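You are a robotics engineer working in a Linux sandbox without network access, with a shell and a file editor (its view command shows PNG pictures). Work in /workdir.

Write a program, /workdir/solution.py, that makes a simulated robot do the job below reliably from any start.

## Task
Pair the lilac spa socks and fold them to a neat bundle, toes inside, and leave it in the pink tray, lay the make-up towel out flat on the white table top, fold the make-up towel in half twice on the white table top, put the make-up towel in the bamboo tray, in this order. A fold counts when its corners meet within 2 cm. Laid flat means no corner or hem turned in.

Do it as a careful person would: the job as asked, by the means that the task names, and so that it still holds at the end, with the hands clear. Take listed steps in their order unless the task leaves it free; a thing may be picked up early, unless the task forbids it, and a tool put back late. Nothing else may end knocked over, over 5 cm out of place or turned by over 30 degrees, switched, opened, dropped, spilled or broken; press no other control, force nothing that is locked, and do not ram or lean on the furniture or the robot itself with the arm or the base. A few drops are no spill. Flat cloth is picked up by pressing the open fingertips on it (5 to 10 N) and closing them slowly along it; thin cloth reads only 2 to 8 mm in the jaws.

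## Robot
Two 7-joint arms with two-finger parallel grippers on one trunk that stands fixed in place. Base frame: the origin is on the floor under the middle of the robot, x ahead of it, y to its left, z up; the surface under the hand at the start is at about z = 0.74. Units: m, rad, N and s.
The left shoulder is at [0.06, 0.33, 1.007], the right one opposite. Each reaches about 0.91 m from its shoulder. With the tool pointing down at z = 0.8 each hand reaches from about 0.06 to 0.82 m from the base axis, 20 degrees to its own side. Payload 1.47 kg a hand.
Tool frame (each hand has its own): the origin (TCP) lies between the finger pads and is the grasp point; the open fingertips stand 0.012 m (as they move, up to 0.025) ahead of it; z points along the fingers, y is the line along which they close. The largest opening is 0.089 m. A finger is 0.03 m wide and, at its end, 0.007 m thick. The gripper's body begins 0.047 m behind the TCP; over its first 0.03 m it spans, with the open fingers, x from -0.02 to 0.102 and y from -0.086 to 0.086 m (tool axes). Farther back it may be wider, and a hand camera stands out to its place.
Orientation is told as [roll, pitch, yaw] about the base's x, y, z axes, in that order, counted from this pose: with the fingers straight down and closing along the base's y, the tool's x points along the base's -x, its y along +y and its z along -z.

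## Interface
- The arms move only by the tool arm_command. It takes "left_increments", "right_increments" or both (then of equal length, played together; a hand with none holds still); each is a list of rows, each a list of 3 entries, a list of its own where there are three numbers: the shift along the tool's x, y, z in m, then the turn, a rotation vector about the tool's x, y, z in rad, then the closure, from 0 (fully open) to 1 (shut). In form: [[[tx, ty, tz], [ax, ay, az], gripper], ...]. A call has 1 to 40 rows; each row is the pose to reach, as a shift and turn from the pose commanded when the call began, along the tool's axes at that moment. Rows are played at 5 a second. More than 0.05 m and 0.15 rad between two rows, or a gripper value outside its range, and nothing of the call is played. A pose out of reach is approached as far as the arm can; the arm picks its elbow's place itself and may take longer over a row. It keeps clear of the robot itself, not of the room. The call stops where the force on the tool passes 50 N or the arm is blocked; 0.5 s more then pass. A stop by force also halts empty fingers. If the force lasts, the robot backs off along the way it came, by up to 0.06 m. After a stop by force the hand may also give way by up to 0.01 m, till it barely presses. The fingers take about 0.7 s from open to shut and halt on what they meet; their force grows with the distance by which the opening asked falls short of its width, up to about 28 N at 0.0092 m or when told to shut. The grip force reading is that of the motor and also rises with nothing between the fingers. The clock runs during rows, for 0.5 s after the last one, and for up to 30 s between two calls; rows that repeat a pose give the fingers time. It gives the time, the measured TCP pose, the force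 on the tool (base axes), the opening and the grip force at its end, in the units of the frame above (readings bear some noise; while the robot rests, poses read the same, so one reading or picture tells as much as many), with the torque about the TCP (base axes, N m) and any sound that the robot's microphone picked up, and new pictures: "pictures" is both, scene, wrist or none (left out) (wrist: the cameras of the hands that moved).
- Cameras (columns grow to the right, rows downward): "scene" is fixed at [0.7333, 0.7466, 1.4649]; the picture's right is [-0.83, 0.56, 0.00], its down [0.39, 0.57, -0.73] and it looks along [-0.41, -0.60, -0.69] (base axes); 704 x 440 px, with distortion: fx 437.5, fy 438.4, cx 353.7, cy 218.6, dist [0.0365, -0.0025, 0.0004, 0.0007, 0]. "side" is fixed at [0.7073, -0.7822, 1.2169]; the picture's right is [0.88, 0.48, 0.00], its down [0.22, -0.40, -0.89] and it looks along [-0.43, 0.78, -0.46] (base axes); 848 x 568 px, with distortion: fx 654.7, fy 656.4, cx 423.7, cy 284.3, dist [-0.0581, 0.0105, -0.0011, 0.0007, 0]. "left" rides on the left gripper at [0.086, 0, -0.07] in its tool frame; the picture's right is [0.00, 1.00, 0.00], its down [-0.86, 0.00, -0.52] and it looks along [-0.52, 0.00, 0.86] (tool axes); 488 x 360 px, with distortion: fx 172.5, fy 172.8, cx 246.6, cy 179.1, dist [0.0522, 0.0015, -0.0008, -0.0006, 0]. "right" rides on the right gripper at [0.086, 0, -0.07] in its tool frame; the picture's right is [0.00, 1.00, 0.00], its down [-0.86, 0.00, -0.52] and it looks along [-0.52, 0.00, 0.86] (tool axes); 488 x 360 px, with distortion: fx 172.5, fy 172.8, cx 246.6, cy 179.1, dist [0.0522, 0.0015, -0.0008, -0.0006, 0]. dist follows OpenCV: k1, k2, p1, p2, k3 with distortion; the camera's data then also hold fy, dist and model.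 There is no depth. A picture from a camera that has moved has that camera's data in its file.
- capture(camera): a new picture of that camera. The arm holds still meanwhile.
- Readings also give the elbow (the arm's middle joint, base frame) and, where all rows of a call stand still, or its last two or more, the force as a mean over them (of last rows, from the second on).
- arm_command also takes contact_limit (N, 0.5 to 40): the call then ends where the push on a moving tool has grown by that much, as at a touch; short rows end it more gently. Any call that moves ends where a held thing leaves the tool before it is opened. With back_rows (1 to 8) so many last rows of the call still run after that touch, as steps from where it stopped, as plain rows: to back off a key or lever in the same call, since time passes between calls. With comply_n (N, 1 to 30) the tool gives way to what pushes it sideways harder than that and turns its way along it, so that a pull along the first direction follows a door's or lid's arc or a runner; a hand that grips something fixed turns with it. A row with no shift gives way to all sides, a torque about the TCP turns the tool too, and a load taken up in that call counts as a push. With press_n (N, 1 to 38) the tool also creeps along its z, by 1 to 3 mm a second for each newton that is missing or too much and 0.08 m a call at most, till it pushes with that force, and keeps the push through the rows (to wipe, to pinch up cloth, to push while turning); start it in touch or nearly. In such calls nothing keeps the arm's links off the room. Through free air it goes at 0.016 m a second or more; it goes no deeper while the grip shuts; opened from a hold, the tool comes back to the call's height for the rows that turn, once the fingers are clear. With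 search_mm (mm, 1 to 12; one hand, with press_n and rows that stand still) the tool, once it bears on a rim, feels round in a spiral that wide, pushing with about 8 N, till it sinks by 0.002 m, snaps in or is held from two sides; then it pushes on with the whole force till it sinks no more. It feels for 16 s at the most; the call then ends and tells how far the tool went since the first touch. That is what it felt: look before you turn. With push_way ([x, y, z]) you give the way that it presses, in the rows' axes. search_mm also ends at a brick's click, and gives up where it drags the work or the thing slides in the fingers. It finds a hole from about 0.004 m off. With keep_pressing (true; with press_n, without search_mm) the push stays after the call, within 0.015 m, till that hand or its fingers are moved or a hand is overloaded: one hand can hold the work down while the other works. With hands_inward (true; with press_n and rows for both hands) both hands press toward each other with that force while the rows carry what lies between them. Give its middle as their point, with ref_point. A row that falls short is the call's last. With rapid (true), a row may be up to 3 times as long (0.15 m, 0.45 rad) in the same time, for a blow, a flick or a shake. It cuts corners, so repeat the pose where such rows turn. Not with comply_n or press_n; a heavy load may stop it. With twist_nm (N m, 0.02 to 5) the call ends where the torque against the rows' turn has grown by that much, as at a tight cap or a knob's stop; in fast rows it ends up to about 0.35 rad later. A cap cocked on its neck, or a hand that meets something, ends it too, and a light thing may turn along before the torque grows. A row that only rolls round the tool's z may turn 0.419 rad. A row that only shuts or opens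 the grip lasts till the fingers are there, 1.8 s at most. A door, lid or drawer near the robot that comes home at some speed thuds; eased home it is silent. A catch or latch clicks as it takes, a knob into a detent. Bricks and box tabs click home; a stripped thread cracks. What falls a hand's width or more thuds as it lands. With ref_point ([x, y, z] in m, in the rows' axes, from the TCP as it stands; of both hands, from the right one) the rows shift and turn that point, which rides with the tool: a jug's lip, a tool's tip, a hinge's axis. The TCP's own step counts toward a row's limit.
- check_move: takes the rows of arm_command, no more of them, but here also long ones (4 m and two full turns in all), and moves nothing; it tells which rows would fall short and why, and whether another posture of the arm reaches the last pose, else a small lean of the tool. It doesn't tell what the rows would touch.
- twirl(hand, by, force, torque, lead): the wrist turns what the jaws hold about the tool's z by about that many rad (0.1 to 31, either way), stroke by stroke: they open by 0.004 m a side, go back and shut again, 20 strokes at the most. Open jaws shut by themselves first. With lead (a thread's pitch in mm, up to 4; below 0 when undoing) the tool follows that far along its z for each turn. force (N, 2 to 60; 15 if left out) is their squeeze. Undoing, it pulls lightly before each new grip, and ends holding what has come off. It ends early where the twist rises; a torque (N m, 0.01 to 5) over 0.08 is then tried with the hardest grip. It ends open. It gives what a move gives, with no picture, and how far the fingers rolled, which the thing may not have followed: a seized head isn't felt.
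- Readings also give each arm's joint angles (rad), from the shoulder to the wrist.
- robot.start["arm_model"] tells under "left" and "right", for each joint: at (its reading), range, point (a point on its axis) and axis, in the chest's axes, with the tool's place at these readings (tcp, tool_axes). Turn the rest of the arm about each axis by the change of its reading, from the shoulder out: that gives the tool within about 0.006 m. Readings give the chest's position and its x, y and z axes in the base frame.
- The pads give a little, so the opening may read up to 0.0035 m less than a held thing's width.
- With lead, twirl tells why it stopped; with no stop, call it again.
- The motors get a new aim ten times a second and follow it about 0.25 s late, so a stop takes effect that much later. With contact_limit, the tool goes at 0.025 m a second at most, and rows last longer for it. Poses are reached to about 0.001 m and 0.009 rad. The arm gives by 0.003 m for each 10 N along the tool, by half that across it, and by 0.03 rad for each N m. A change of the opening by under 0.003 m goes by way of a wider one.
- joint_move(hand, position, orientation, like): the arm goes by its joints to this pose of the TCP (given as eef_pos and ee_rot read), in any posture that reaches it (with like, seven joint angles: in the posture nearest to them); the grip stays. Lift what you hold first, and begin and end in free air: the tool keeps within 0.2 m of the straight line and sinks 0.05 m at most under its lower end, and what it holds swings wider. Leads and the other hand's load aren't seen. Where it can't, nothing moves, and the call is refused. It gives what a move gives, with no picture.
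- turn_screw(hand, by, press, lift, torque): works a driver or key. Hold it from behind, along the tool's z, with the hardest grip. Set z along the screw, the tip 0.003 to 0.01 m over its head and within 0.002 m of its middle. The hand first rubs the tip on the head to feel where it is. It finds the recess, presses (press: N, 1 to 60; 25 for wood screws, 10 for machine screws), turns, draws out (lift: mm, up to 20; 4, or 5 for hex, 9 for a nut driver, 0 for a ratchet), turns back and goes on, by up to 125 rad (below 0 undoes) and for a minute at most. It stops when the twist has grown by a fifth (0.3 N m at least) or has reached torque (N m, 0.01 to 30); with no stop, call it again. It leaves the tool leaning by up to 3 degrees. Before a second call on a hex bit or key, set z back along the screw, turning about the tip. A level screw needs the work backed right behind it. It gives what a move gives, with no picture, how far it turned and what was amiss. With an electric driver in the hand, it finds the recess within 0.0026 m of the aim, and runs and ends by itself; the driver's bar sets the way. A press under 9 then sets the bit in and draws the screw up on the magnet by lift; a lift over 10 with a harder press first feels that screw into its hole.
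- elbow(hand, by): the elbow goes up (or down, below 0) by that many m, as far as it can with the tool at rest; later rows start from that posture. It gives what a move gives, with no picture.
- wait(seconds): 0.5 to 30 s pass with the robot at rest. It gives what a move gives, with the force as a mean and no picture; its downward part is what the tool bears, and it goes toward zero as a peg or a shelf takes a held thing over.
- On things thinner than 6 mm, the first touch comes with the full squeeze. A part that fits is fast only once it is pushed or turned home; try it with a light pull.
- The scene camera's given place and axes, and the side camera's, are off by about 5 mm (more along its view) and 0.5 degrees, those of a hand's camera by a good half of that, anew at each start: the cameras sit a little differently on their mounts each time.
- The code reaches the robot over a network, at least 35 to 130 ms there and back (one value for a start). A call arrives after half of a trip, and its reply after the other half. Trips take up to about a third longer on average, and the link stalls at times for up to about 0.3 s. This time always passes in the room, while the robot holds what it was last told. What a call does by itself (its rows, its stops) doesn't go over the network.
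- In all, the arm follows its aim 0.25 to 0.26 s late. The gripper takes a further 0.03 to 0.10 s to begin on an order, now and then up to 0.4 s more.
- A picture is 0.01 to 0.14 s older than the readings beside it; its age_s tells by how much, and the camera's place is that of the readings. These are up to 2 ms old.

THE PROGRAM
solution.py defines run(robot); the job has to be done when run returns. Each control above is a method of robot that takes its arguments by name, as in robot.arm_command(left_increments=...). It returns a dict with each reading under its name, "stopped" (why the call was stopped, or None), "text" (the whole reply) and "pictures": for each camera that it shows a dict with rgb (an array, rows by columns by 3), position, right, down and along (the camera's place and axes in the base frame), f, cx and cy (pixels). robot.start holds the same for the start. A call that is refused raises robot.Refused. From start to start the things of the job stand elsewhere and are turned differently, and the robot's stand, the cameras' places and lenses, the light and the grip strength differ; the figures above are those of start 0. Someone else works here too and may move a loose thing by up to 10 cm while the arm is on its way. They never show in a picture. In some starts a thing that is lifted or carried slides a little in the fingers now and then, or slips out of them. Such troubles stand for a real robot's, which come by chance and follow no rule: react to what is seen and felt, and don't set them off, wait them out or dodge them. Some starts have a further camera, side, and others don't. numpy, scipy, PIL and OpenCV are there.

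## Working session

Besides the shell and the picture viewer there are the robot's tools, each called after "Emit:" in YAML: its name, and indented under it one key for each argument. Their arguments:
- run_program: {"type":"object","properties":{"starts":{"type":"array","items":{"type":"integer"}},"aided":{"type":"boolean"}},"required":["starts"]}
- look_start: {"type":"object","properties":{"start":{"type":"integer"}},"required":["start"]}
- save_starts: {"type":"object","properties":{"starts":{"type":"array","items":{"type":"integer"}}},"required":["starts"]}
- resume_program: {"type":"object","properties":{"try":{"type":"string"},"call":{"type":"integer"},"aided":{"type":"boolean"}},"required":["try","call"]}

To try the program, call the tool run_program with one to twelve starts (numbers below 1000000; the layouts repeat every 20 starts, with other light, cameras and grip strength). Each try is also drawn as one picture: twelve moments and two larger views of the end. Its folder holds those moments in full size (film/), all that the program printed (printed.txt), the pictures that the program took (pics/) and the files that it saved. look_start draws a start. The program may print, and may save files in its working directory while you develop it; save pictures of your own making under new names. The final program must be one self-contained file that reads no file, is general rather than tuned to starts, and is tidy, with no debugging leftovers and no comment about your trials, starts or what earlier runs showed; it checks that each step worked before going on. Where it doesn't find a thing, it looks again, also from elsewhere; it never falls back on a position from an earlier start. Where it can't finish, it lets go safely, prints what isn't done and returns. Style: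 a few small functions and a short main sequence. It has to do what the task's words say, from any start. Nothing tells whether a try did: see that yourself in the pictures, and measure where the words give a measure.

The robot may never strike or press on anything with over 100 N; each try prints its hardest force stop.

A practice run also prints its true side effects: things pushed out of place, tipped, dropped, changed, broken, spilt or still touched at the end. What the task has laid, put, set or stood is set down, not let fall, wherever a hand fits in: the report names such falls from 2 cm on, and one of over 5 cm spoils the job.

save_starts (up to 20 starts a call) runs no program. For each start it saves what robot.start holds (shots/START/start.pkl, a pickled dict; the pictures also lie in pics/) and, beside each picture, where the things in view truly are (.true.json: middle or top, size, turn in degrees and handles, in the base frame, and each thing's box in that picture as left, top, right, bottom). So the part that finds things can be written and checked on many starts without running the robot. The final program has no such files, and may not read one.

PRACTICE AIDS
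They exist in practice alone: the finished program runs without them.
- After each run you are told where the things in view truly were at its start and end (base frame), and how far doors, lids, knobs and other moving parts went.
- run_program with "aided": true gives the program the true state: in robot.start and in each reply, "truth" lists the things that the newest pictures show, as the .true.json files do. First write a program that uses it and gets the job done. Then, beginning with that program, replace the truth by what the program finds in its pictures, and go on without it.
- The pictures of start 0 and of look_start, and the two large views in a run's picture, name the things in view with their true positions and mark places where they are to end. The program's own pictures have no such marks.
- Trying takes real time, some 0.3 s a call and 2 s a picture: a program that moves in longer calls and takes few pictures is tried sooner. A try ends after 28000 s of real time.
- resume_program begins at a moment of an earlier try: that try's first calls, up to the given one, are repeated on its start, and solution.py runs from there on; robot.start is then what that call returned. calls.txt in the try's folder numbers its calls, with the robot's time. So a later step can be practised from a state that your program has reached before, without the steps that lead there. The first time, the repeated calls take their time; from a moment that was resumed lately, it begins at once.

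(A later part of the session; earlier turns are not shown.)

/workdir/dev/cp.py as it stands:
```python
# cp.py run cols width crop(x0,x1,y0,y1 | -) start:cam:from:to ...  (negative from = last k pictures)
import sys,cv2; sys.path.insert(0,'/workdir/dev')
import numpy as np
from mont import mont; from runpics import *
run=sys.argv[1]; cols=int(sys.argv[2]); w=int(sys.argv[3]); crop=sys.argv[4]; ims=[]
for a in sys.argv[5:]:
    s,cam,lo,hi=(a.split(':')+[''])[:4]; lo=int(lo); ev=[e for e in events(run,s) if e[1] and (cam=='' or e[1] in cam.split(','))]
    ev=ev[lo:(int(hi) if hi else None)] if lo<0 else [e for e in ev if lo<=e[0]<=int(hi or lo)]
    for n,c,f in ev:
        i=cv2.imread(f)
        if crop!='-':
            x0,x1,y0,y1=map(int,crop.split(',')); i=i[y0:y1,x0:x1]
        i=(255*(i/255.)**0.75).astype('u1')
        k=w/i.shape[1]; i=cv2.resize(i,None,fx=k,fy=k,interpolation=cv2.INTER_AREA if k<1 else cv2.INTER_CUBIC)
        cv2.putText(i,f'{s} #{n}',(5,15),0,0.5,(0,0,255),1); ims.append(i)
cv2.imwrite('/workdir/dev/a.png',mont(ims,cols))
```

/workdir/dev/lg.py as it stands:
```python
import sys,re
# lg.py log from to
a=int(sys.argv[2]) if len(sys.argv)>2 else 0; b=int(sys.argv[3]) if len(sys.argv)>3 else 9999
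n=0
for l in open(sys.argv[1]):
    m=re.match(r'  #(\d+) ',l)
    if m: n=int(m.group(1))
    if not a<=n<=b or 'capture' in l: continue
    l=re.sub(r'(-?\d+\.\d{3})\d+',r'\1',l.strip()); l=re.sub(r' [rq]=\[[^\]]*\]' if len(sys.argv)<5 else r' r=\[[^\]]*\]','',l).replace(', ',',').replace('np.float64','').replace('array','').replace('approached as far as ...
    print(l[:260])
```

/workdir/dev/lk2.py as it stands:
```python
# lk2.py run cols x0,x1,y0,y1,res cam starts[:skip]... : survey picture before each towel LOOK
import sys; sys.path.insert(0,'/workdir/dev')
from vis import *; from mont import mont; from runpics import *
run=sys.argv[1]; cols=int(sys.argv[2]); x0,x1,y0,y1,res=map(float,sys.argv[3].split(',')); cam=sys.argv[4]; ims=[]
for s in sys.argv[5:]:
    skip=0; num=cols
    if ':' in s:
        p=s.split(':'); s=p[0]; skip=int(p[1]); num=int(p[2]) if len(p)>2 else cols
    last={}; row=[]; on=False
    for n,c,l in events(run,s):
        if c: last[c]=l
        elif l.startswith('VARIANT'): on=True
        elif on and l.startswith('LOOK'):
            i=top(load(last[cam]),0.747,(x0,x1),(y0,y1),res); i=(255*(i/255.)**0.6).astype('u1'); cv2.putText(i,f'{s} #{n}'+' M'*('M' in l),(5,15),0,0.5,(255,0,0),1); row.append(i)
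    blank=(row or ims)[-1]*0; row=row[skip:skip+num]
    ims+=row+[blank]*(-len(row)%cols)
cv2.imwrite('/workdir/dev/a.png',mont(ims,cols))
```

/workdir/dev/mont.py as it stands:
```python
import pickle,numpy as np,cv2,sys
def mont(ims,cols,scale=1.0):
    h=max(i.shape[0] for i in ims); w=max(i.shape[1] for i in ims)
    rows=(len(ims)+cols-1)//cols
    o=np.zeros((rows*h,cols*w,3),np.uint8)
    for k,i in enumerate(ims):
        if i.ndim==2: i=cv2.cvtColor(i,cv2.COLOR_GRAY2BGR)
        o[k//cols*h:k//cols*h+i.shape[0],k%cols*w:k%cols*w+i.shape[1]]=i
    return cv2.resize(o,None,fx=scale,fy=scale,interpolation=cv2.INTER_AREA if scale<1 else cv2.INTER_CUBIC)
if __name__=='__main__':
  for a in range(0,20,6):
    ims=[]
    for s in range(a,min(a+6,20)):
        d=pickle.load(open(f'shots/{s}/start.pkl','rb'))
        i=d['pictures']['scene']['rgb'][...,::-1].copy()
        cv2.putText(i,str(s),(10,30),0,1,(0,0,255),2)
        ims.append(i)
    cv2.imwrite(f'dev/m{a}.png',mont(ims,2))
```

View /workdir/dev/a.png

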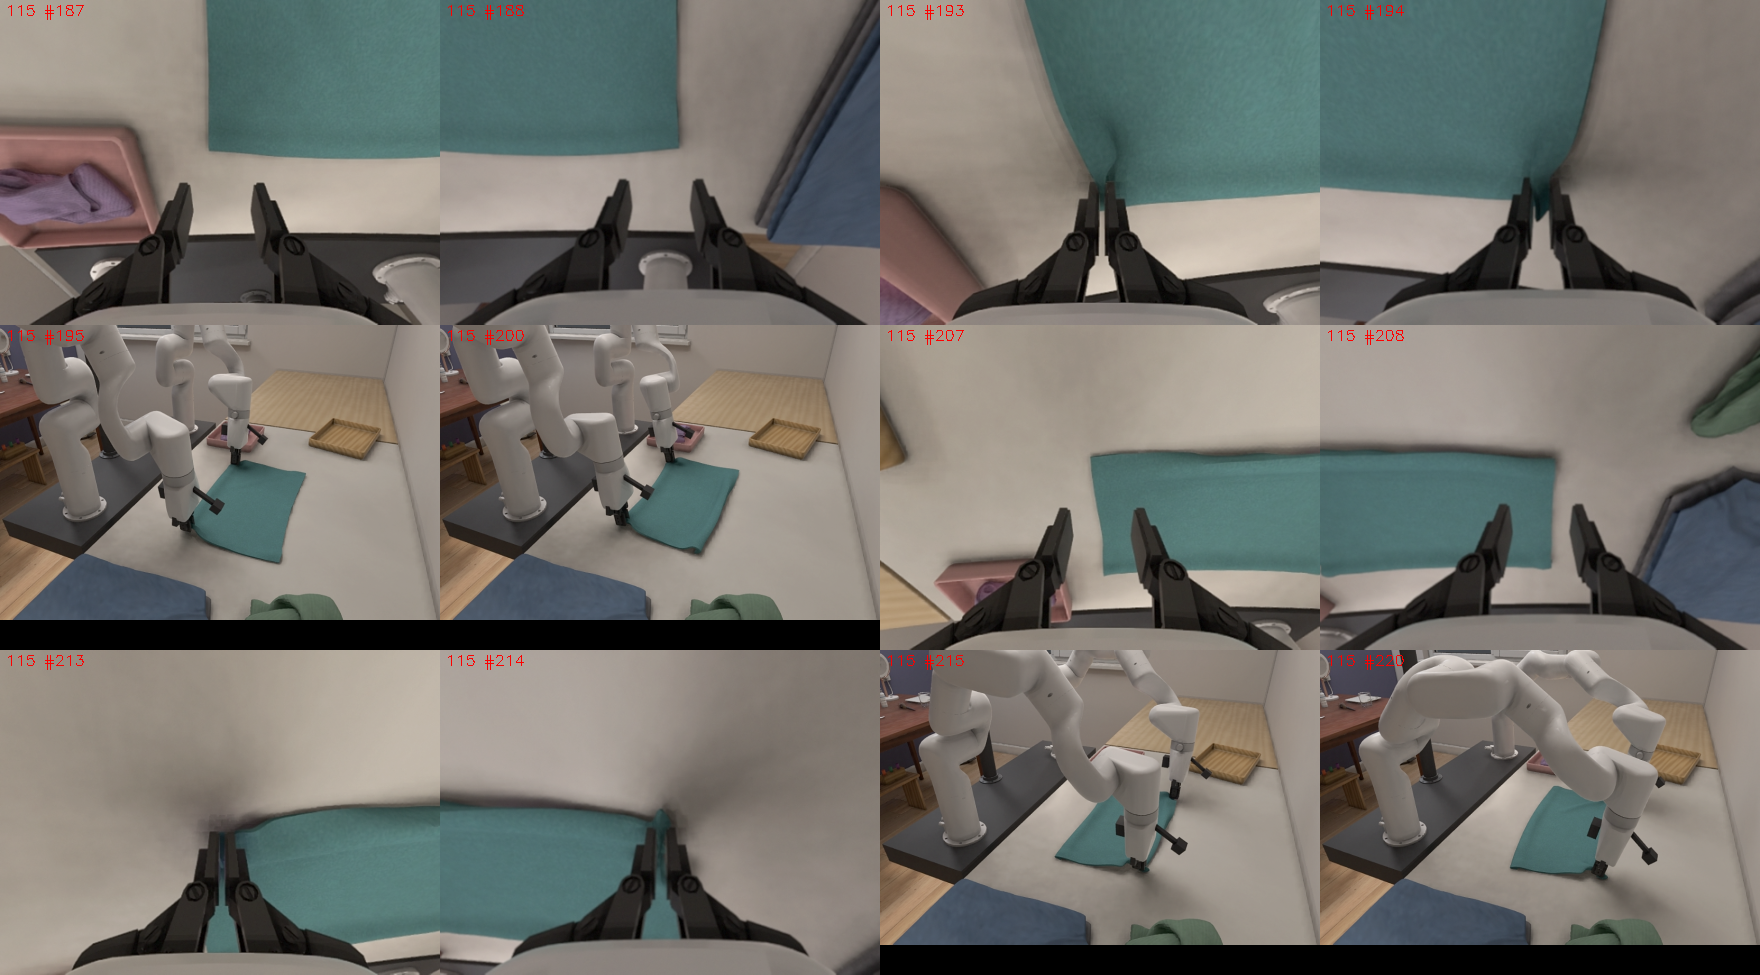

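```bash
cd /workdir && for s in 60 62 77 79 83 84 86 94; do echo "== $s"; grep -v '^  #' runs/011_start$s/log.txt | awk '/TRAY pink/{f=1} f' | grep  'LOOK\|SPAN\|FLAT' | sed 's/np.float64//g' | cut -c1-110; done; sed -n '/^def spread_by/,/^def /p;/^def lay_/,/^def /p' old/src3/h_towel.py; sed -n '/^def drape/,/^def /p' old/src3/f_cloth.py
```

```text
== 60
LOOK 89 0 0.0334 0.227 0.195 0.75 [(124, 2), (120, 1), (117, 2), (153, 4), (98, 0), (75, 7)]
SPAN 0.5130283178445197
LOOK 134 0 0.075 0.528 0.231 0.62 [(47, 7), (93, 5), (94, 5), (38, 9)]
SPAN 0.5222833632665993
SPAN 0.4207338740766109
LOOK 189 0 0.0693 0.449 0.284 0.54 [(83, 6), (93, 5), (48, 21)]
SPAN 0.52268120658446
LOOK 232 0 0.0518 0.526 0.176 0.56 [(33, 33), (91, 6), (92, 7), (75, 10), (125, 2)]
SPAN 0.5306813211311575
SPAN 0.4062188160227869
LOOK 286 0 0.0611 0.523 0.237 0.49 [(62, 12), (83, 5), (26, 19)]
SPAN 0.5301113722821863
SPAN 0.4372662470083317
LOOK 339 0 0.0595 0.436 0.27 0.51 [(78, 8), (27, 51), (58, 7)]
== 62
LOOK 92 0 0.0334 0.212 0.208 0.76 [(103, 1), (126, 2), (95, 5), (143, 1), (109, 5), (95, 2)]
SPAN 0.531376905641252
SPAN 0.42070589363833
LOOK 145 0 0.0709 0.456 0.293 0.53 [(84, 5), (80, 3), (37, 15)]
SPAN 0.5452580551312922
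SPAN 0.4326175581777091
LOOK 198 0 0.0736 0.451 0.292 0.56 [(87, 4), (103, 2), (54, 18)]
SPAN 0.5158434462148889
SPAN 0.39836201285245976
LOOK 252 0 0.0625 0.531 0.24 0.49 [(92, 6), (32, 16), (54, 12)]
SPAN 0.5428479157105208
SPAN 0.43487214707702837
LOOK 305 0 0.0573 0.534 0.228 0.47 [(37, 31), (77, 9), (11, 134), (140, 0)]
SPAN 0.5140741473536482
SPAN 0.43115423762666205
== 77
LOOK 91 0 0.0339 0.217 0.208 0.75 [(141, 1), (121, 0), (142, 1), (90, 8), (135, 2), (93, 3), (87, 5)]
SPAN 0.5389827187539232
SPAN 0.4345573637633959
LOOK 167 0 0.1133 0.453 0.283 0.88 [(93, 5), (90, 3), (38, 31), (94, 6)]
SPAN 0.42036342094382134
FLAT? [0.267 0.288 0.434 0.452]
LOOK 187 0 0.1297 0.455 0.3 0.95 [(94, 6), (91, 4), (90, 2), (91, 3)]
LOOK 211 1 0.0669 0.46 0.157 0.92 [(82, 5), (103, 3), (84, 6), (88, 4)]
LOOK 230 2 0.0354 0.229 0.159 0.97 [(88, 7), (82, 8), (90, 9), (84, 4)]
LOOK 267 2 0.0139 0.196 0.1 0.71 [(118, 3), (70, 8), (113, 2), (130, 1), (100, 4)]
LOOK 281 2 0.0141 0.197 0.102 0.71 [(98, 11), (70, 9), (115, 1), (132, 1), (98, 4)]
LOOK 295 2 0.0149 0.197 0.106 0.71 [(113, 5), (78, 10), (120, 2), (130, 0), (100, 3)]
LOOK 309 2 0.0147 0.197 0.105 0.71 [(112, 5), (76, 9), (119, 1), (127, 0), (100, 4)]
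LOOK 323 2 0.0142 0.196 0.102 0.71 [(115, 4), (68, 11), (117, 1), (129, 1), (98, 5)]
LOOK 337 2 0.0141 0.195 0.102 0.71 [(89, 14), (69, 11), (113, 2), (126, 1), (99, 4)]
LOOK 351 2 0.0146 0.195 0.105 0.71 [(97, 4), (118, 3), (75, 10), (115, 2), (127, 1)]
== 79
LOOK 90 0 0.0318 0.208 0.2 0.76 [(149, 1), (122, 4), (115, 1), (107, 3), (163, 1), (84, 4), (96, 3)]
SPAN 0.5186963688964947
SPAN 0.4221075715512614
LOOK 142 0 0.0651 0.439 0.286 0.52 [(83, 4), (70, 12), (30, 18)]
SPAN 0.5401985020973258
SPAN 0.42319133879708154
LOOK 195 0 0.1147 0.445 0.29 0.89 [(84, 5), (75, 11), (80, 4), (90, 3)]
LOOK 211 0 0.1138 0.441 0.29 0.89 [(98, 3), (73, 12), (79, 5), (88, 4)]
SPAN 0.42142659839521796
LOOK 231 0 0.1179 0.45 0.291 0.9 [(97, 5), (80, 7), (89, 1), (107, 3)]
SPAN 0.4331279556925319
LOOK 251 0 0.0359 0.259 0.196 0.71 [(75, 10), (103, 6), (91, 3), (88, 5)]
SPAN 0.5343767801397795
LOOK 319 0 0.053 0.486 0.205 0.53 [(37, 12), (91, 3), (64, 10), (117, 3)]
== 83
LOOK 90 0 0.0328 0.211 0.203 0.76 [(135, 2), (107, 1), (130, 2), (92, 6), (149, 1), (103, 2)]
SPAN 0.546700056347107
SPAN 0.41869366756117743
LOOK 155 0 0.1095 0.429 0.3 0.85 [(81, 4), (79, 9), (36, 27), (92, 4)]
SPAN 0.4111296502124911
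FLAT? [0.263 0.283 0.432 0.453]
LOOK 175 0 0.1278 0.456 0.294 0.95 [(86, 5), (90, 5), (90, 3), (96, 3)]
FLAT? [0.263 0.282 0.434 0.452]
LOOK 186 0 0.1277 0.458 0.294 0.95 [(89, 4), (86, 7), (90, 3), (95, 4)]
FLAT? [0.263 0.282 0.433 0.452]
LOOK 197 0 0.1276 0.457 0.294 0.95 [(90, 4), (80, 8), (90, 3), (99, 3)]
SPAN 0.4135190476371657
FLAT? [0.267 0.287 0.435 0.45 ]
LOOK 217 0 0.1281 0.456 0.293 0.96 [(83, 5), (82, 9), (93, 3), (89, 7)]
FLAT? [0.269 0.287 0.435 0.45 ]
LOOK 228 0 0.1281 0.456 0.293 0.96 [(85, 3), (83, 8), (91, 2), (92, 5)]
FLAT? [0.267 0.284 0.436 0.452]
LOOK 239 0 0.128 0.456 0.293 0.96 [(87, 3), (88, 6), (87, 5), (93, 5)]
LOOK 262 1 0.0671 0.457 0.156 0.94 [(93, 2), (84, 9), (88, 3), (90, 2)]
LOOK 281 2 0.0329 0.227 0.148 0.98 [(94, 2), (82, 7), (90, 3), (87, 3)]
== 84
LOOK 92 0 0.033 0.21 0.206 0.77 [(115, 1), (101, 6), (133, 5), (111, 7), (95, 3)]
SPAN 0.5411261594102823
SPAN 0.42717632755426355
LOOK 146 0 0.0723 0.456 0.288 0.55 [(82, 7), (90, 5), (32, 31)]
SPAN 0.5571877405754196
SPAN 0.43928934397850894
LOOK 199 0 0.0719 0.454 0.288 0.55 [(87, 6), (89, 5), (19, 35)]
SPAN 0.5613839357967809
SPAN 0.443014668256135
LOOK 275 0 0.0696 0.429 0.288 0.56 [(86, 4), (84, 4), (24, 42)]
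SPAN 0.556030731766001
LOOK 318 0 0.0647 0.49 0.245 0.54 [(44, 5), (96, 4), (64, 12)]
== 86
LOOK 90 0 0.0309 0.204 0.198 0.77 [(127, 3), (113, 1), (140, 1), (99, 3), (161, 6), (100, 0)]
SPAN 0.5420937888694869
SPAN 0.4114518313645315
LOOK 144 0 0.053 0.529 0.212 0.47 [(27, 30), (89, 7), (31, 6)]
SPAN 0.5350538657700238
SPAN 0.4149387929123813
LOOK 197 0 0.0522 0.527 0.216 0.46 [(32, 10), (89, 6), (15, 39)]
SPAN 0.5146962361688772
LOOK 240 0 0.0541 0.53 0.201 0.51 [(29, 40), (94, 3), (91, 4), (35, 26)]
SPAN 0.5296714811512379
SPAN 0.40263157592561405
LOOK 292 0 0.0568 0.523 0.228 0.48 [(60, 5), (92, 7), (20, 24)]
SPAN 0.5204805241164544
SPAN 0.40857185091517095
LOOK 345 0 0.1113 0.456 0.291 0.84 [(81, 5), (94, 6), (34, 25), (125, 2)]
LOOK 357 0 0.1111 0.456 0.291 0.84 [(81, 6), (94, 6), (34, 24), (125, 2)]
SPAN 0.4872018300561466
== 94
LOOK 91 0 0.0321 0.211 0.201 0.76 [(146, 1), (129, 1), (131, 1), (94, 6), (151, 0), (122, 3), (99, 2)]
SPAN 0.5270982937341022
SPAN 0.40317744340956924
LOOK 145 0 0.0562 0.521 0.221 0.49 [(89, 7), (32, 21), (52, 5)]
SPAN 0.5242233341254222
SPAN 0.41361453677728627
LOOK 221 0 0.1149 0.448 0.294 0.87 [(81, 6), (105, 2), (49, 17), (124, 1)]
SPAN 0.40676773601473476
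LOOK 241 0 0.1216 0.455 0.29 0.92 [(87, 7), (99, 4), (92, 3), (103, 2)]
LOOK 252 0 0.1214 0.454 0.29 0.92 [(85, 7), (98, 4), (90, 3), (105, 1)]
LOOK 263 0 0.1214 0.454 0.29 0.92 [(87, 7), (99, 3), (90, 3), (98, 3)]
LOOK 274 0 0.1213 0.454 0.29 0.92 [(85, 7), (100, 3), (90, 3), (101, 3)]
LOOK 286 0 0.1214 0.454 0.289 0.92 [(88, 6), (99, 4), (89, 4), (94, 4)]
LOOK 298 0 0.1217 0.454 0.29 0.92 [(86, 6), (101, 3), (91, 3), (100, 3)]
LOOK 310 0 0.122 0.454 0.29 0.93 [(83, 8), (100, 2), (91, 3), (99, 3)]
LOOK 321 0 0.1214 0.454 0.29 0.92 [(87, 7), (98, 4), (91, 3), (107, 1)]
LOOK 333 0 0.1216 0.454 0.29 0.92 [(83, 9), (98, 4), (90, 3), (99, 3)]
def lay_flat(arms, room, offsets, trailing):
    hang = TOWEL[1] - 0.025
    drape(arms, {hand: room + offset - (hang - TOWEL[1] / 2) * trailing for hand, offset in offsets.items()},
          trailing, hang)
    let_go(arms, {hand: 0.025 * (SIGN[hand] * Y - trailing) for hand in HANDS})


def spread_by(arms, mask, room, pair):
def spread_by(arms, mask, room, pair):
    """Spreads the towel by two corners of a long hem that lie on the table."""
    left, right = sorted(pair, key=lambda corner: -corner.point[1])
    turn = wrap(math.pi / 2 - heading(left.point - right.point))
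    nips = [Nip(hand, corner.point, corner.inward, turn=turn) for hand, corner in zip(HANDS, (left, right))]
    take(arms, nips, "towel", mask)
    offsets = spread(arms, room, {nip.hand: nip.point for nip in nips}, {nip.hand: nip.yaw for nip in nips})
    lay_flat(arms, room, offsets, X * np.sign(turned(left.inward + right.inward, turn)[0]))


def open_out(arms, mask, taken, room, in_middle):
def drape(arms, ends, trailing, hang, under=0.0):
    """Lays cloth that hangs so far from the hands, by drawing it to their end points while it trails behind."""
    arms.move({hand: [Pose(at(end + (hang + 0.08) * trailing, hang + 0.06), None, 0.3 * trailing), Pose(), Pose()]
               for hand, end in ends.items()}, 0.17)
    arms.move({hand: [Pose(at(end + (hang - 0.03) * trailing, hang - 0.03)),
                      Pose(at(end + 0.03 * trailing, under + 0.025), None, 0.2 * trailing),
                      Pose(at(end, under + 0.01))] for hand, end in ends.items()}, 0.14)
    shots(arms, [])


def stretch(arms, y, most):
```

```bash
cd /workdir && python dev/cp.py 012 3 590 300,720,200,520 115:side:200 115:side:220 115:side:240 115:side:260 115:side:280 115:side:300; ls runs/012_start115/pics | head -3; for s in 110 101 113 118 119 104 109 108 107 102; do grep -c 'capture side' runs/012_start$s/log.txt; done
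```

```text
000_left.json
000_left.png
000_right.json
34
30
37
18
31
32
32
32
33
29
```

View /workdir/dev/a.png

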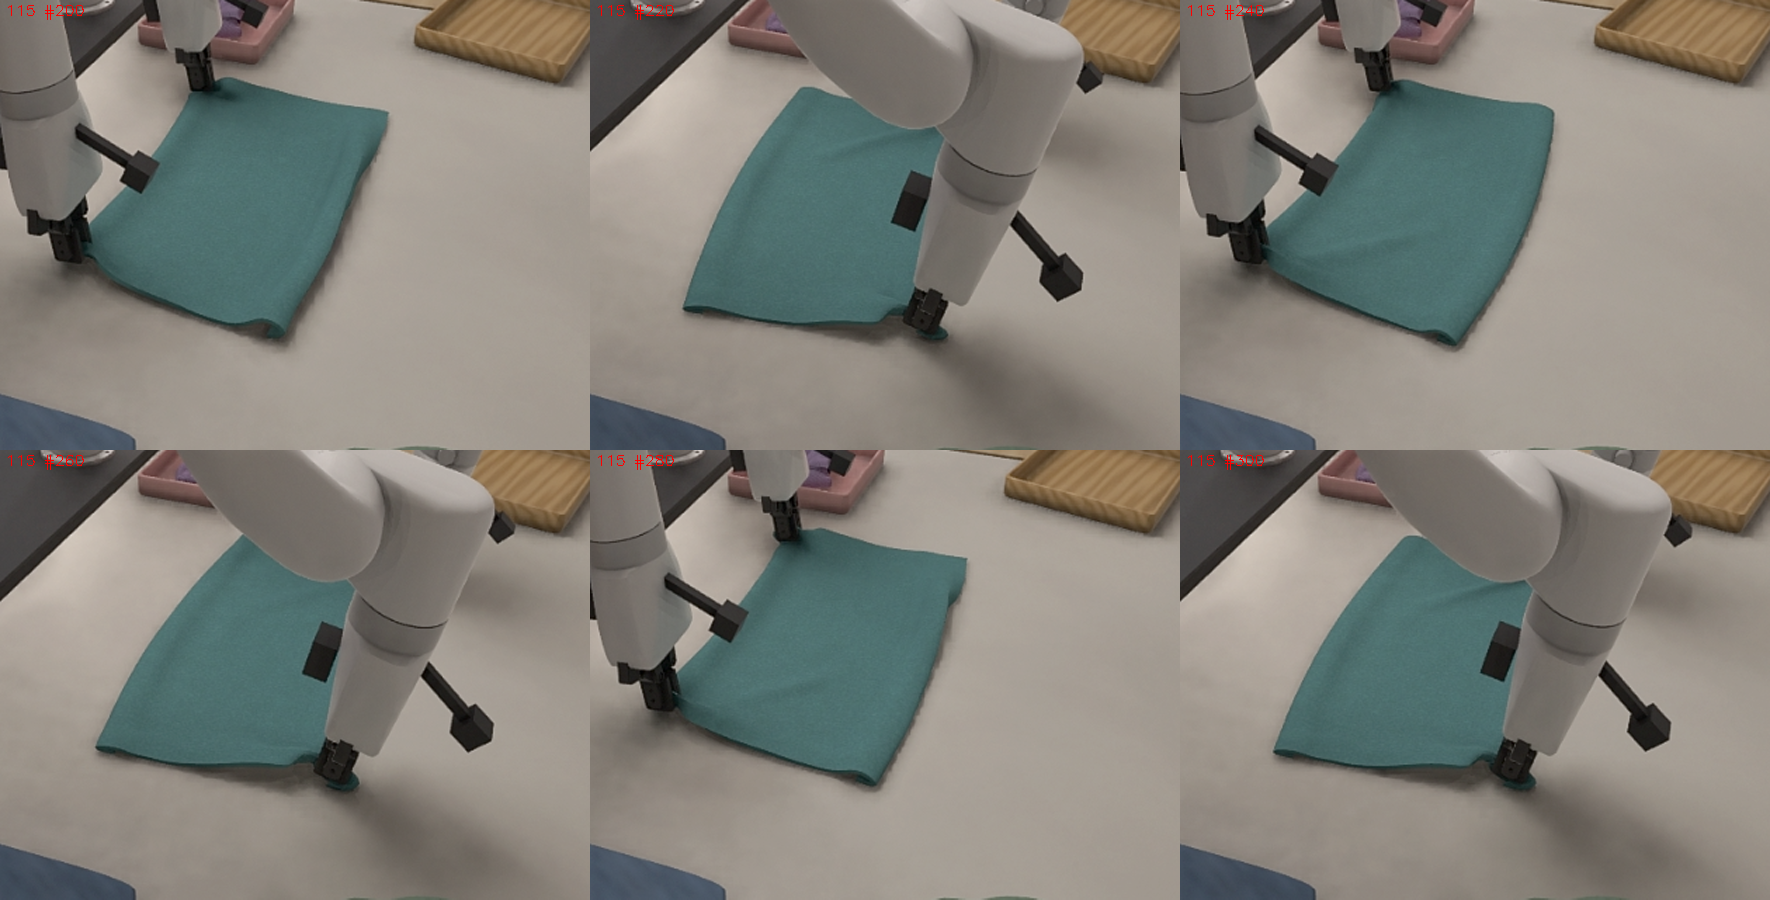

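```bash
cd /workdir && for s in 118 119 104 109 108 107 102; do echo "== $s"; grep -v '^  #' runs/012_start$s/log.txt | awk '/TRAY pink end/{f=1} f' | grep -v 'THICK\|UNMOVED\|ROOM\|TIP\|PAIR\|SPAN' | sed 's/np.float64//g; s/ \[(.*//; s/the commanded.*//' | cut -c1-100 | tr '\n' '|' | sed 's/LOOK //g'; echo; done;  python dev/lk2.py 012 8 0.22,0.78,-0.42,0.3,0.0033 right 104:1:16 102:1:16 108:1:16
```

```text
== 118
TRAY pink end [0.3   0.376] 0.0 [0.144, 0.116, (0.835), 0.14, 0.117, (0.843)]|VARIANT 3s|112 0 0.0323 0.217 0.204 0.73|MISHAP stopped in row 7 (right hand): the held thing left the tool; |150 0 0.0216 0.185 0.139 0.84|M|HEMS|208 0 0.0898 0.423 0.274 0.77|M|HEMS|MISHAP the towel has been moved|280 0 0.0422 0.448 0.19 0.5|M|HEMS|
== 119
TRAY pink end [0.452 0.332] 0.0 [0.154, 0.121, (0.831), 0.146, 0.121, (0.834)]|VARIANT 3s|92 0 0.0297 0.198 0.194 0.77|M|HEMS|161 0 0.111 0.441 0.292 0.86|FLAT? [0.276 0.281 0.427 0.443]|181 0 0.1271 0.448 0.293 0.97|201 1 0.0642 0.293 0.227 0.97|224 2 0.0347 0.229 0.162 0.93|TRAY wood 0.44 [0.812 0.484] 33|TRAY wood 0.45 [0.816 0.488] 33|TRAY wood 0.39 [0.812 0.484] 32|MISHAP the wood tray isn't to be seen|238 2 0.0347 0.231 0.161 0.93|TRAY wood 0.4 [0.816 0.484] 30|TRAY wood 0.49 [0.816 0.488] 32|TRAY wood 0.39 [0.812 0.484] 32|MISHAP the wood tray isn't to be seen|252 2 0.0346 0.225 0.165 0.93|TRAY wood 0.4 [0.816 0.484] 30|TRAY wood 0.45 [0.816 0.488] 32|TRAY wood 0.39 [0.812 0.484] 32|MISHAP the wood tray isn't to be seen|266 2 0.0348 0.226 0.164 0.94|TRAY wood 0.41 [0.816 0.484] 30|TRAY wood 0.47 [0.816 0.488] 32|TRAY wood 0.39 [0.812 0.484] 32|MISHAP the wood tray isn't to be seen|280 2 0.0347 0.225 0.165 0.94|TRAY wood 0.43 [0.816 0.484] 30|TRAY wood 0.48 [0.816 0.488] 33|TRAY wood 0.38 [0.812 0.484] 32|MISHAP the wood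 tray isn't to be seen|294 2 0.0346 0.225 0.164 0.94|TRAY wood 0.4 [0.816 0.484] 30|TRAY wood 0.47 [0.816 0.488] 32|TRAY wood 0.39 [0.812 0.484] 32|MISHAP the wood tray isn't to be seen|308 2 0.0346 0.228 0.162 0.94|TRAY wood 0.45 [0.812 0.488] 32|TRAY wood 0.49 [0.816 0.488] 33|TRAY wood 0.39 [0.812 0.484] 33|MISHAP the wood tray isn't to be seen|322 2 0.0345 0.225 0.164 0.93|TRAY wood 0.39 [0.816 0.484] 30|TRAY wood 0.46 [0.816 0.488] 32|TRAY wood 0.38 [0.812 0.484] 33|MISHAP the wood tray isn't to be seen|VARIANT 1s|336 0 0.0346 0.228 0.162 0.94|M|HEMS|394 0 0.0875 0.467 0.289 0.65|414 0 0.1235 0.45 0.29 0.95|434 0 0.1164 0.448 0.275 0.94|
== 104
TRAY pink end [0.384 0.392] 0.0 [0.152, 0.118, (0.827), 0.148, 0.114, (0.843)]|VARIANT 1s|92 0 0.032 0.206 0.204 0.76|M|HEMS|150 0 0.1142 0.446 0.297 0.86|FLAT? [0.275 0.277 0.427 0.444]|170 0 0.1262 0.446 0.298 0.95|194 1 0.0647 0.456 0.15 0.95|212 2 0.0339 0.242 0.179 0.78|TRAY wood 1.28 [0.62  0.424] 90|TRAY wood 0.34 [0.62 0.42] 90|TRAY wood end [0.62  0.424] 0.0 [0.226, 0.153, (0.923), 0.242, 0.179, (0.784)]|VARIANT 3s|236 0 0.0323 0.232 0.156 0.89|M|HEMS|305 0 0.121 0.452 0.294 0.91|325 0 0.1161 0.454 0.273 0.94|345 0 0.1025 0.45 0.252 0.9|
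== 109
TRAY pink end [0.32 0.4 ] 0.0 [0.146, 0.126, (0.834), 0.138, 0.126, (0.854)]|VARIANT 3x|111 0 0.0316 0.21 0.198 0.76|MISHAP stopped in row 7 (right hand): the held thing left the tool; |149 0 0.0248 0.192 0.174 0.74|M|HEMS|206 0 0.1176 0.442 0.294 0.9|226 0 0.1178 0.448 0.281 0.93|246 0 0.1073 0.45 0.263 0.91|266 0 0.1086 0.446 0.259 0.94|286 0 0.1036 0.446 0.257 0.91|306 0 0.105 0.448 0.264 0.89|326 0 0.105 0.448 0.26 0.9|346 0 0.1089 0.45 0.261 0.93|366 0 0.104 0.444 0.26 0.9|
== 108
TRAY pink end [0.372 0.376] 0.0 [0.154, 0.105, (0.81), 0.143, 0.11, (0.837)]|VARIANT 1e|90 0 0.0314 0.204 0.202 0.76|M|HEMS|148 0 0.1241 0.448 0.298 0.93|FLAT? [0.278 0.279 0.415 0.445]|168 0 0.1247 0.451 0.295 0.94|FLAT? [0.273 0.281 0.434 0.444]|188 0 0.1282 0.447 0.297 0.97|211 1 0.0647 0.452 0.158 0.91|229 2 0.0354 0.291 0.164 0.74|M|HEMS|297 0 0.1196 0.45 0.285 0.93|317 0 0.1178 0.447 0.292 0.9|337 0 0.102 0.451 0.255 0.88|
== 107
TRAY pink end [0.372 0.404] 0.0 [0.154, 0.112, (0.821), 0.153, 0.118, (0.813)]|VARIANT 3s|92 0 0.0352 0.225 0.216 0.72|M|HEMS|172 0 0.1151 0.455 0.281 0.9|192 0 0.1092 0.456 0.259 0.92|212 0 0.1213 0.453 0.281 0.95|232 0 0.119 0.454 0.28 0.94|252 0 0.1133 0.452 0.28 0.9|272 0 0.1192 0.454 0.282 0.93|293 0 0.1169 0.454 0.277 0.93|313 0 0.1207 0.453 0.282 0.94|333 0 0.1121 0.45 0.276 0.9|353 0 0.1199 0.454 0.278 0.95|
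== 102
TRAY pink end [0.416 0.384] 0.0 [0.152, 0.115, (0.809), 0.155, 0.115, (0.825)]|VARIANT 1s|92 0 0.0326 0.209 0.208 0.75|M|HEMS|161 0 0.1133 0.434 0.286 0.91|MISHAP the towel has been moved|172 0 0.1137 0.436 0.286 0.91|190 0 0.1206 0.437 0.298 0.93|MISHAP the towel has been moved|201 0 0.1211 0.438 0.298 0.93|219 0 0.1225 0.448 0.299 0.91|FLAT? [0.28  0.281 0.425 0.437]|237 0 0.1254 0.442 0.299 0.95|MISHAP the towel has been moved|FLAT? [0.279 0.281 0.426 0.437]|248 0 0.1254 0.442 0.299 0.95|269 1 0.0699 0.458 0.167 0.92|287 2 0.0369 0.246 0.162 0.93|TRAY wood 0.7 [0.836 0.584] 110|TRAY wood 0.51 [0.724 0.672] 142|TRAY wood end [0.836 0.584] 0.0 [0.256, 0.136, (0.774), 0.246, 0.162, (0.927)]|VARIANT 3s|MISHAP no towel is to be seen|MISHAP no towel is to be seen|MISHAP no towel is to be seen|MISHAP no towel is to be seen|MISHAP no towel is to be seen|MISHAP no towel is to be seen|MISHAP no towel is to be seen|MISHAP no towel is to be seen|
```

View /workdir/dev/a.png

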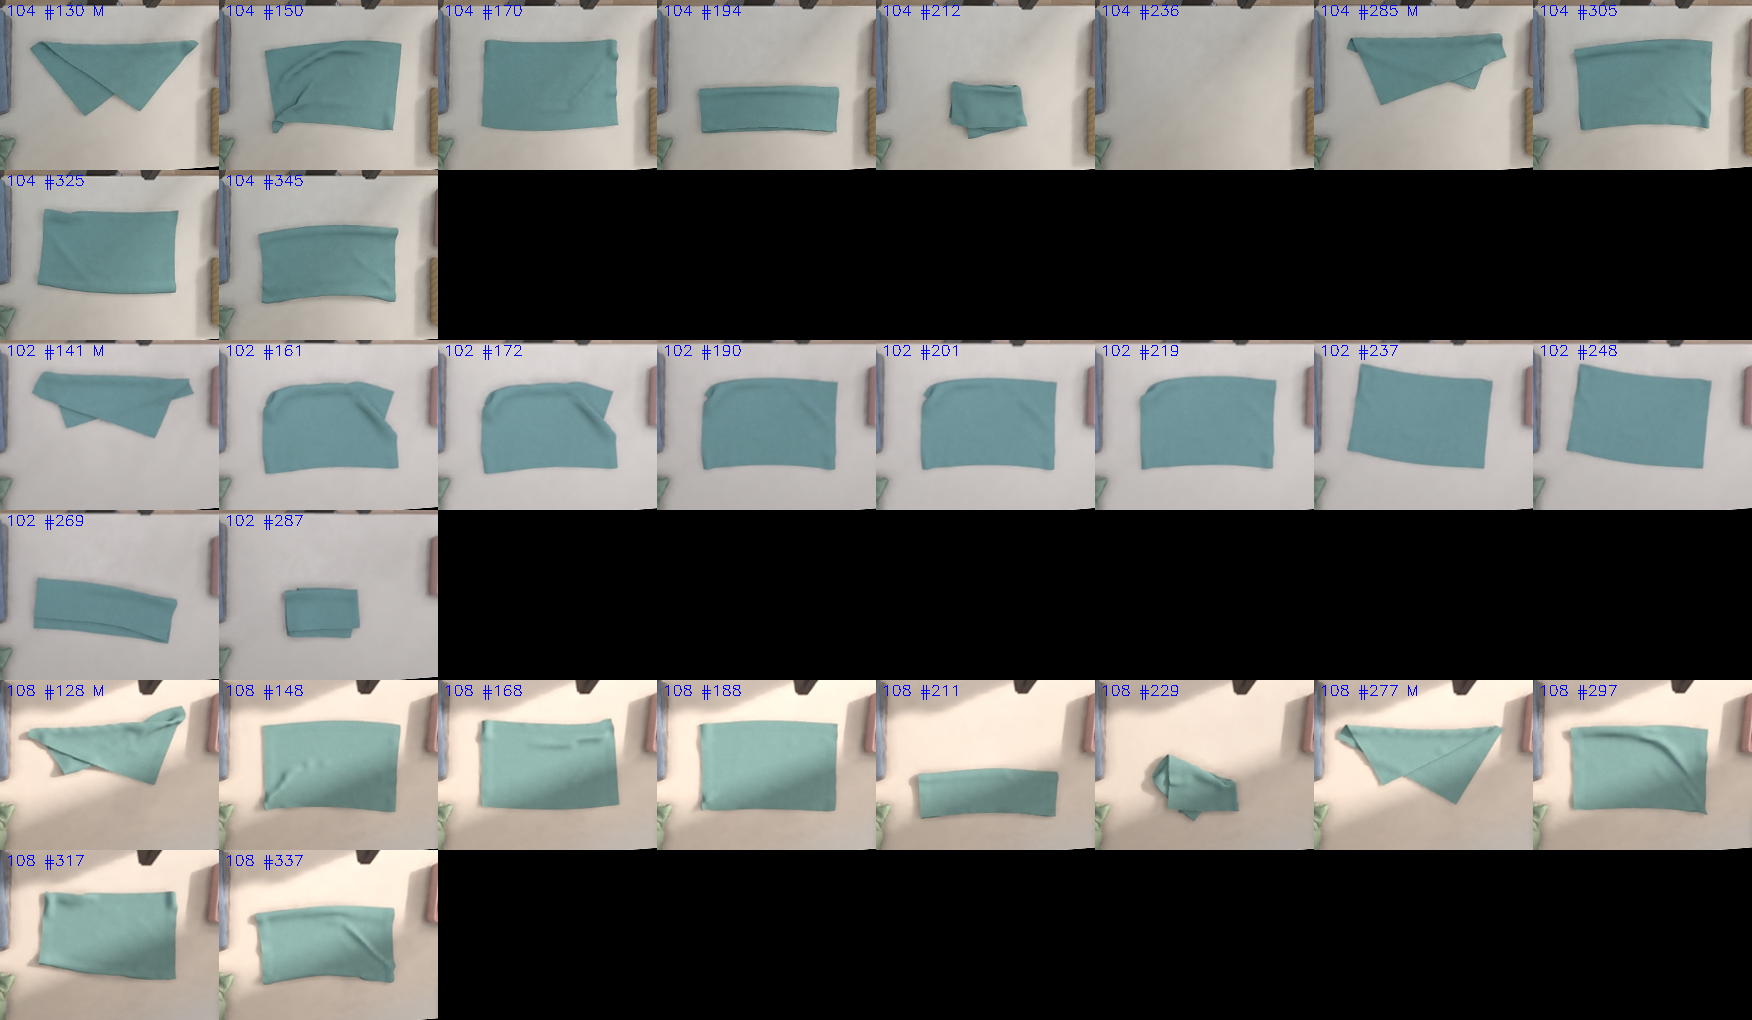

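```bash
cd /workdir && python dev/cp.py 012 5 350 - 119:right:181 119:side:182:200 119:right:201 119:side:202:222  119:right:224 119:left:226:227 113:right:349 113:side:350:368 113:right:369; cp dev/a.png dev/b.png; for s in 110 118 109; do n=$(grep -m1 'held thing left' runs/012_start$s/log.txt | sed 's/  #\([0-9]*\).*/\1/'); echo == $s; python dev/lg.py runs/012_start$s/log.txt $((n-2)) $((n+3)) | cut -c1-200; done;  python dev/lk2.py 012 4 0.3,0.72,-0.3,0.18,0.0011 right 119:3:3 113:12:2
```

```text
== 110
TIP [ 0.471 -0.027  1.04 ] 0.41
#124 [184.3|9] arm 4  L p=[0.471,0.067,1.059] F=[-0.8,-0.2,-0.1] w=0.087 g=0.1
#125 [187.0|15] arm 7  L p=[0.471,-0.033,1.054] F=[0.1,0.4,-0.3] w=0.004 g=23.2 stopped in row 7 (left hand): the held thing left the tool; the commanded pose is now the measured one
MISHAP stopped in row 7 (left hand): the held thing left the tool; the commanded pose is now the measured one
#126 [187.7|7] arm 1  L p=[0.471,-0.033,1.054] F=[-0.2,-0.2,0.1] w=0.004 g=23.3
#127 [192.5|37] arm 21  L p=[0.476,-0.051,0.905] F=[1.3,1.3,23.2] w=0.002 g=23.4
#128 [193.6|9] arm 6  L p=[0.471,-0.054,0.877] F=[-0.2,-0.2,9.1] w=0.002 g=22.9 stopped in row 3 (right hand): the arm was blocked; the commanded pose is now the measured one
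== 118
TIP [0.495 0.036 0.896] 0.554
#137 [205.8|10] arm 6  R p=[0.495,-0.060,0.912] F=[0.1,-1.0,0.2] w=0.088 g=0.0
#138 [208.9|16] arm 7  R p=[0.494,0.040,0.915] F=[-0.2,-0.2,-1.1] w=0.0 g=22.2 stopped in row 7 (right hand): the held thing left the tool; the commanded pose is now the measured one
MISHAP stopped in row 7 (right hand): the held thing left the tool; the commanded pose is now the measured one
#139 [211.4|13] arm 8  R p=[0.495,0.019,1.036] F=[0.2,-0.6,-0.3] w=0.025 g=0.0
#140 [216.2|25] arm 21  R p=[0.379,-0.389,1.163] F=[-0.8,-0.9,-0.3] w=0.088 g=0.0
#141 [217.0|3] arm 1  L p=[0.443,-0.013,1.457] F=[0.3,0.1,-0.5] w=0.002 g=28.1
== 109
TIP [0.382 0.101 0.952] 0.498
#136 [212.0|14] arm 8  R p=[0.381,0.006,0.968] F=[-0.6,-0.1,0.4] w=0.088 g=0.0
#137 [215.3|17] arm 7  R p=[0.383,0.104,0.969] F=[0.2,0.3,-0.3] w=0.0 g=12.3 stopped in row 7 (right hand): the held thing left the tool; the commanded pose is now the measured one
MISHAP stopped in row 7 (right hand): the held thing left the tool; the commanded pose is now the measured one
#138 [217.8|17] arm 8  R p=[0.383,0.084,1.089] F=[0.3,-0.9,0.4] w=0.026 g=0.0
#139 [220.7|20] joi 0 {'hand': 'right','position': [0.43,-0.25,1.18],'orientation': [0,0,3.141],'like': [0.2,-0.3,0,1.8,0,1.6,0.2]} L p=[0.440,-0.014,1.456] F=[0.8,-0.3,-0.5] w=0.002 g=19.8 R p=[0.429
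#140 [222.8|10] arm 4  R p=[0.381,-0.388,1.165] F=[-0.1,0.5,0.5] w=0.088 g=0.0
```

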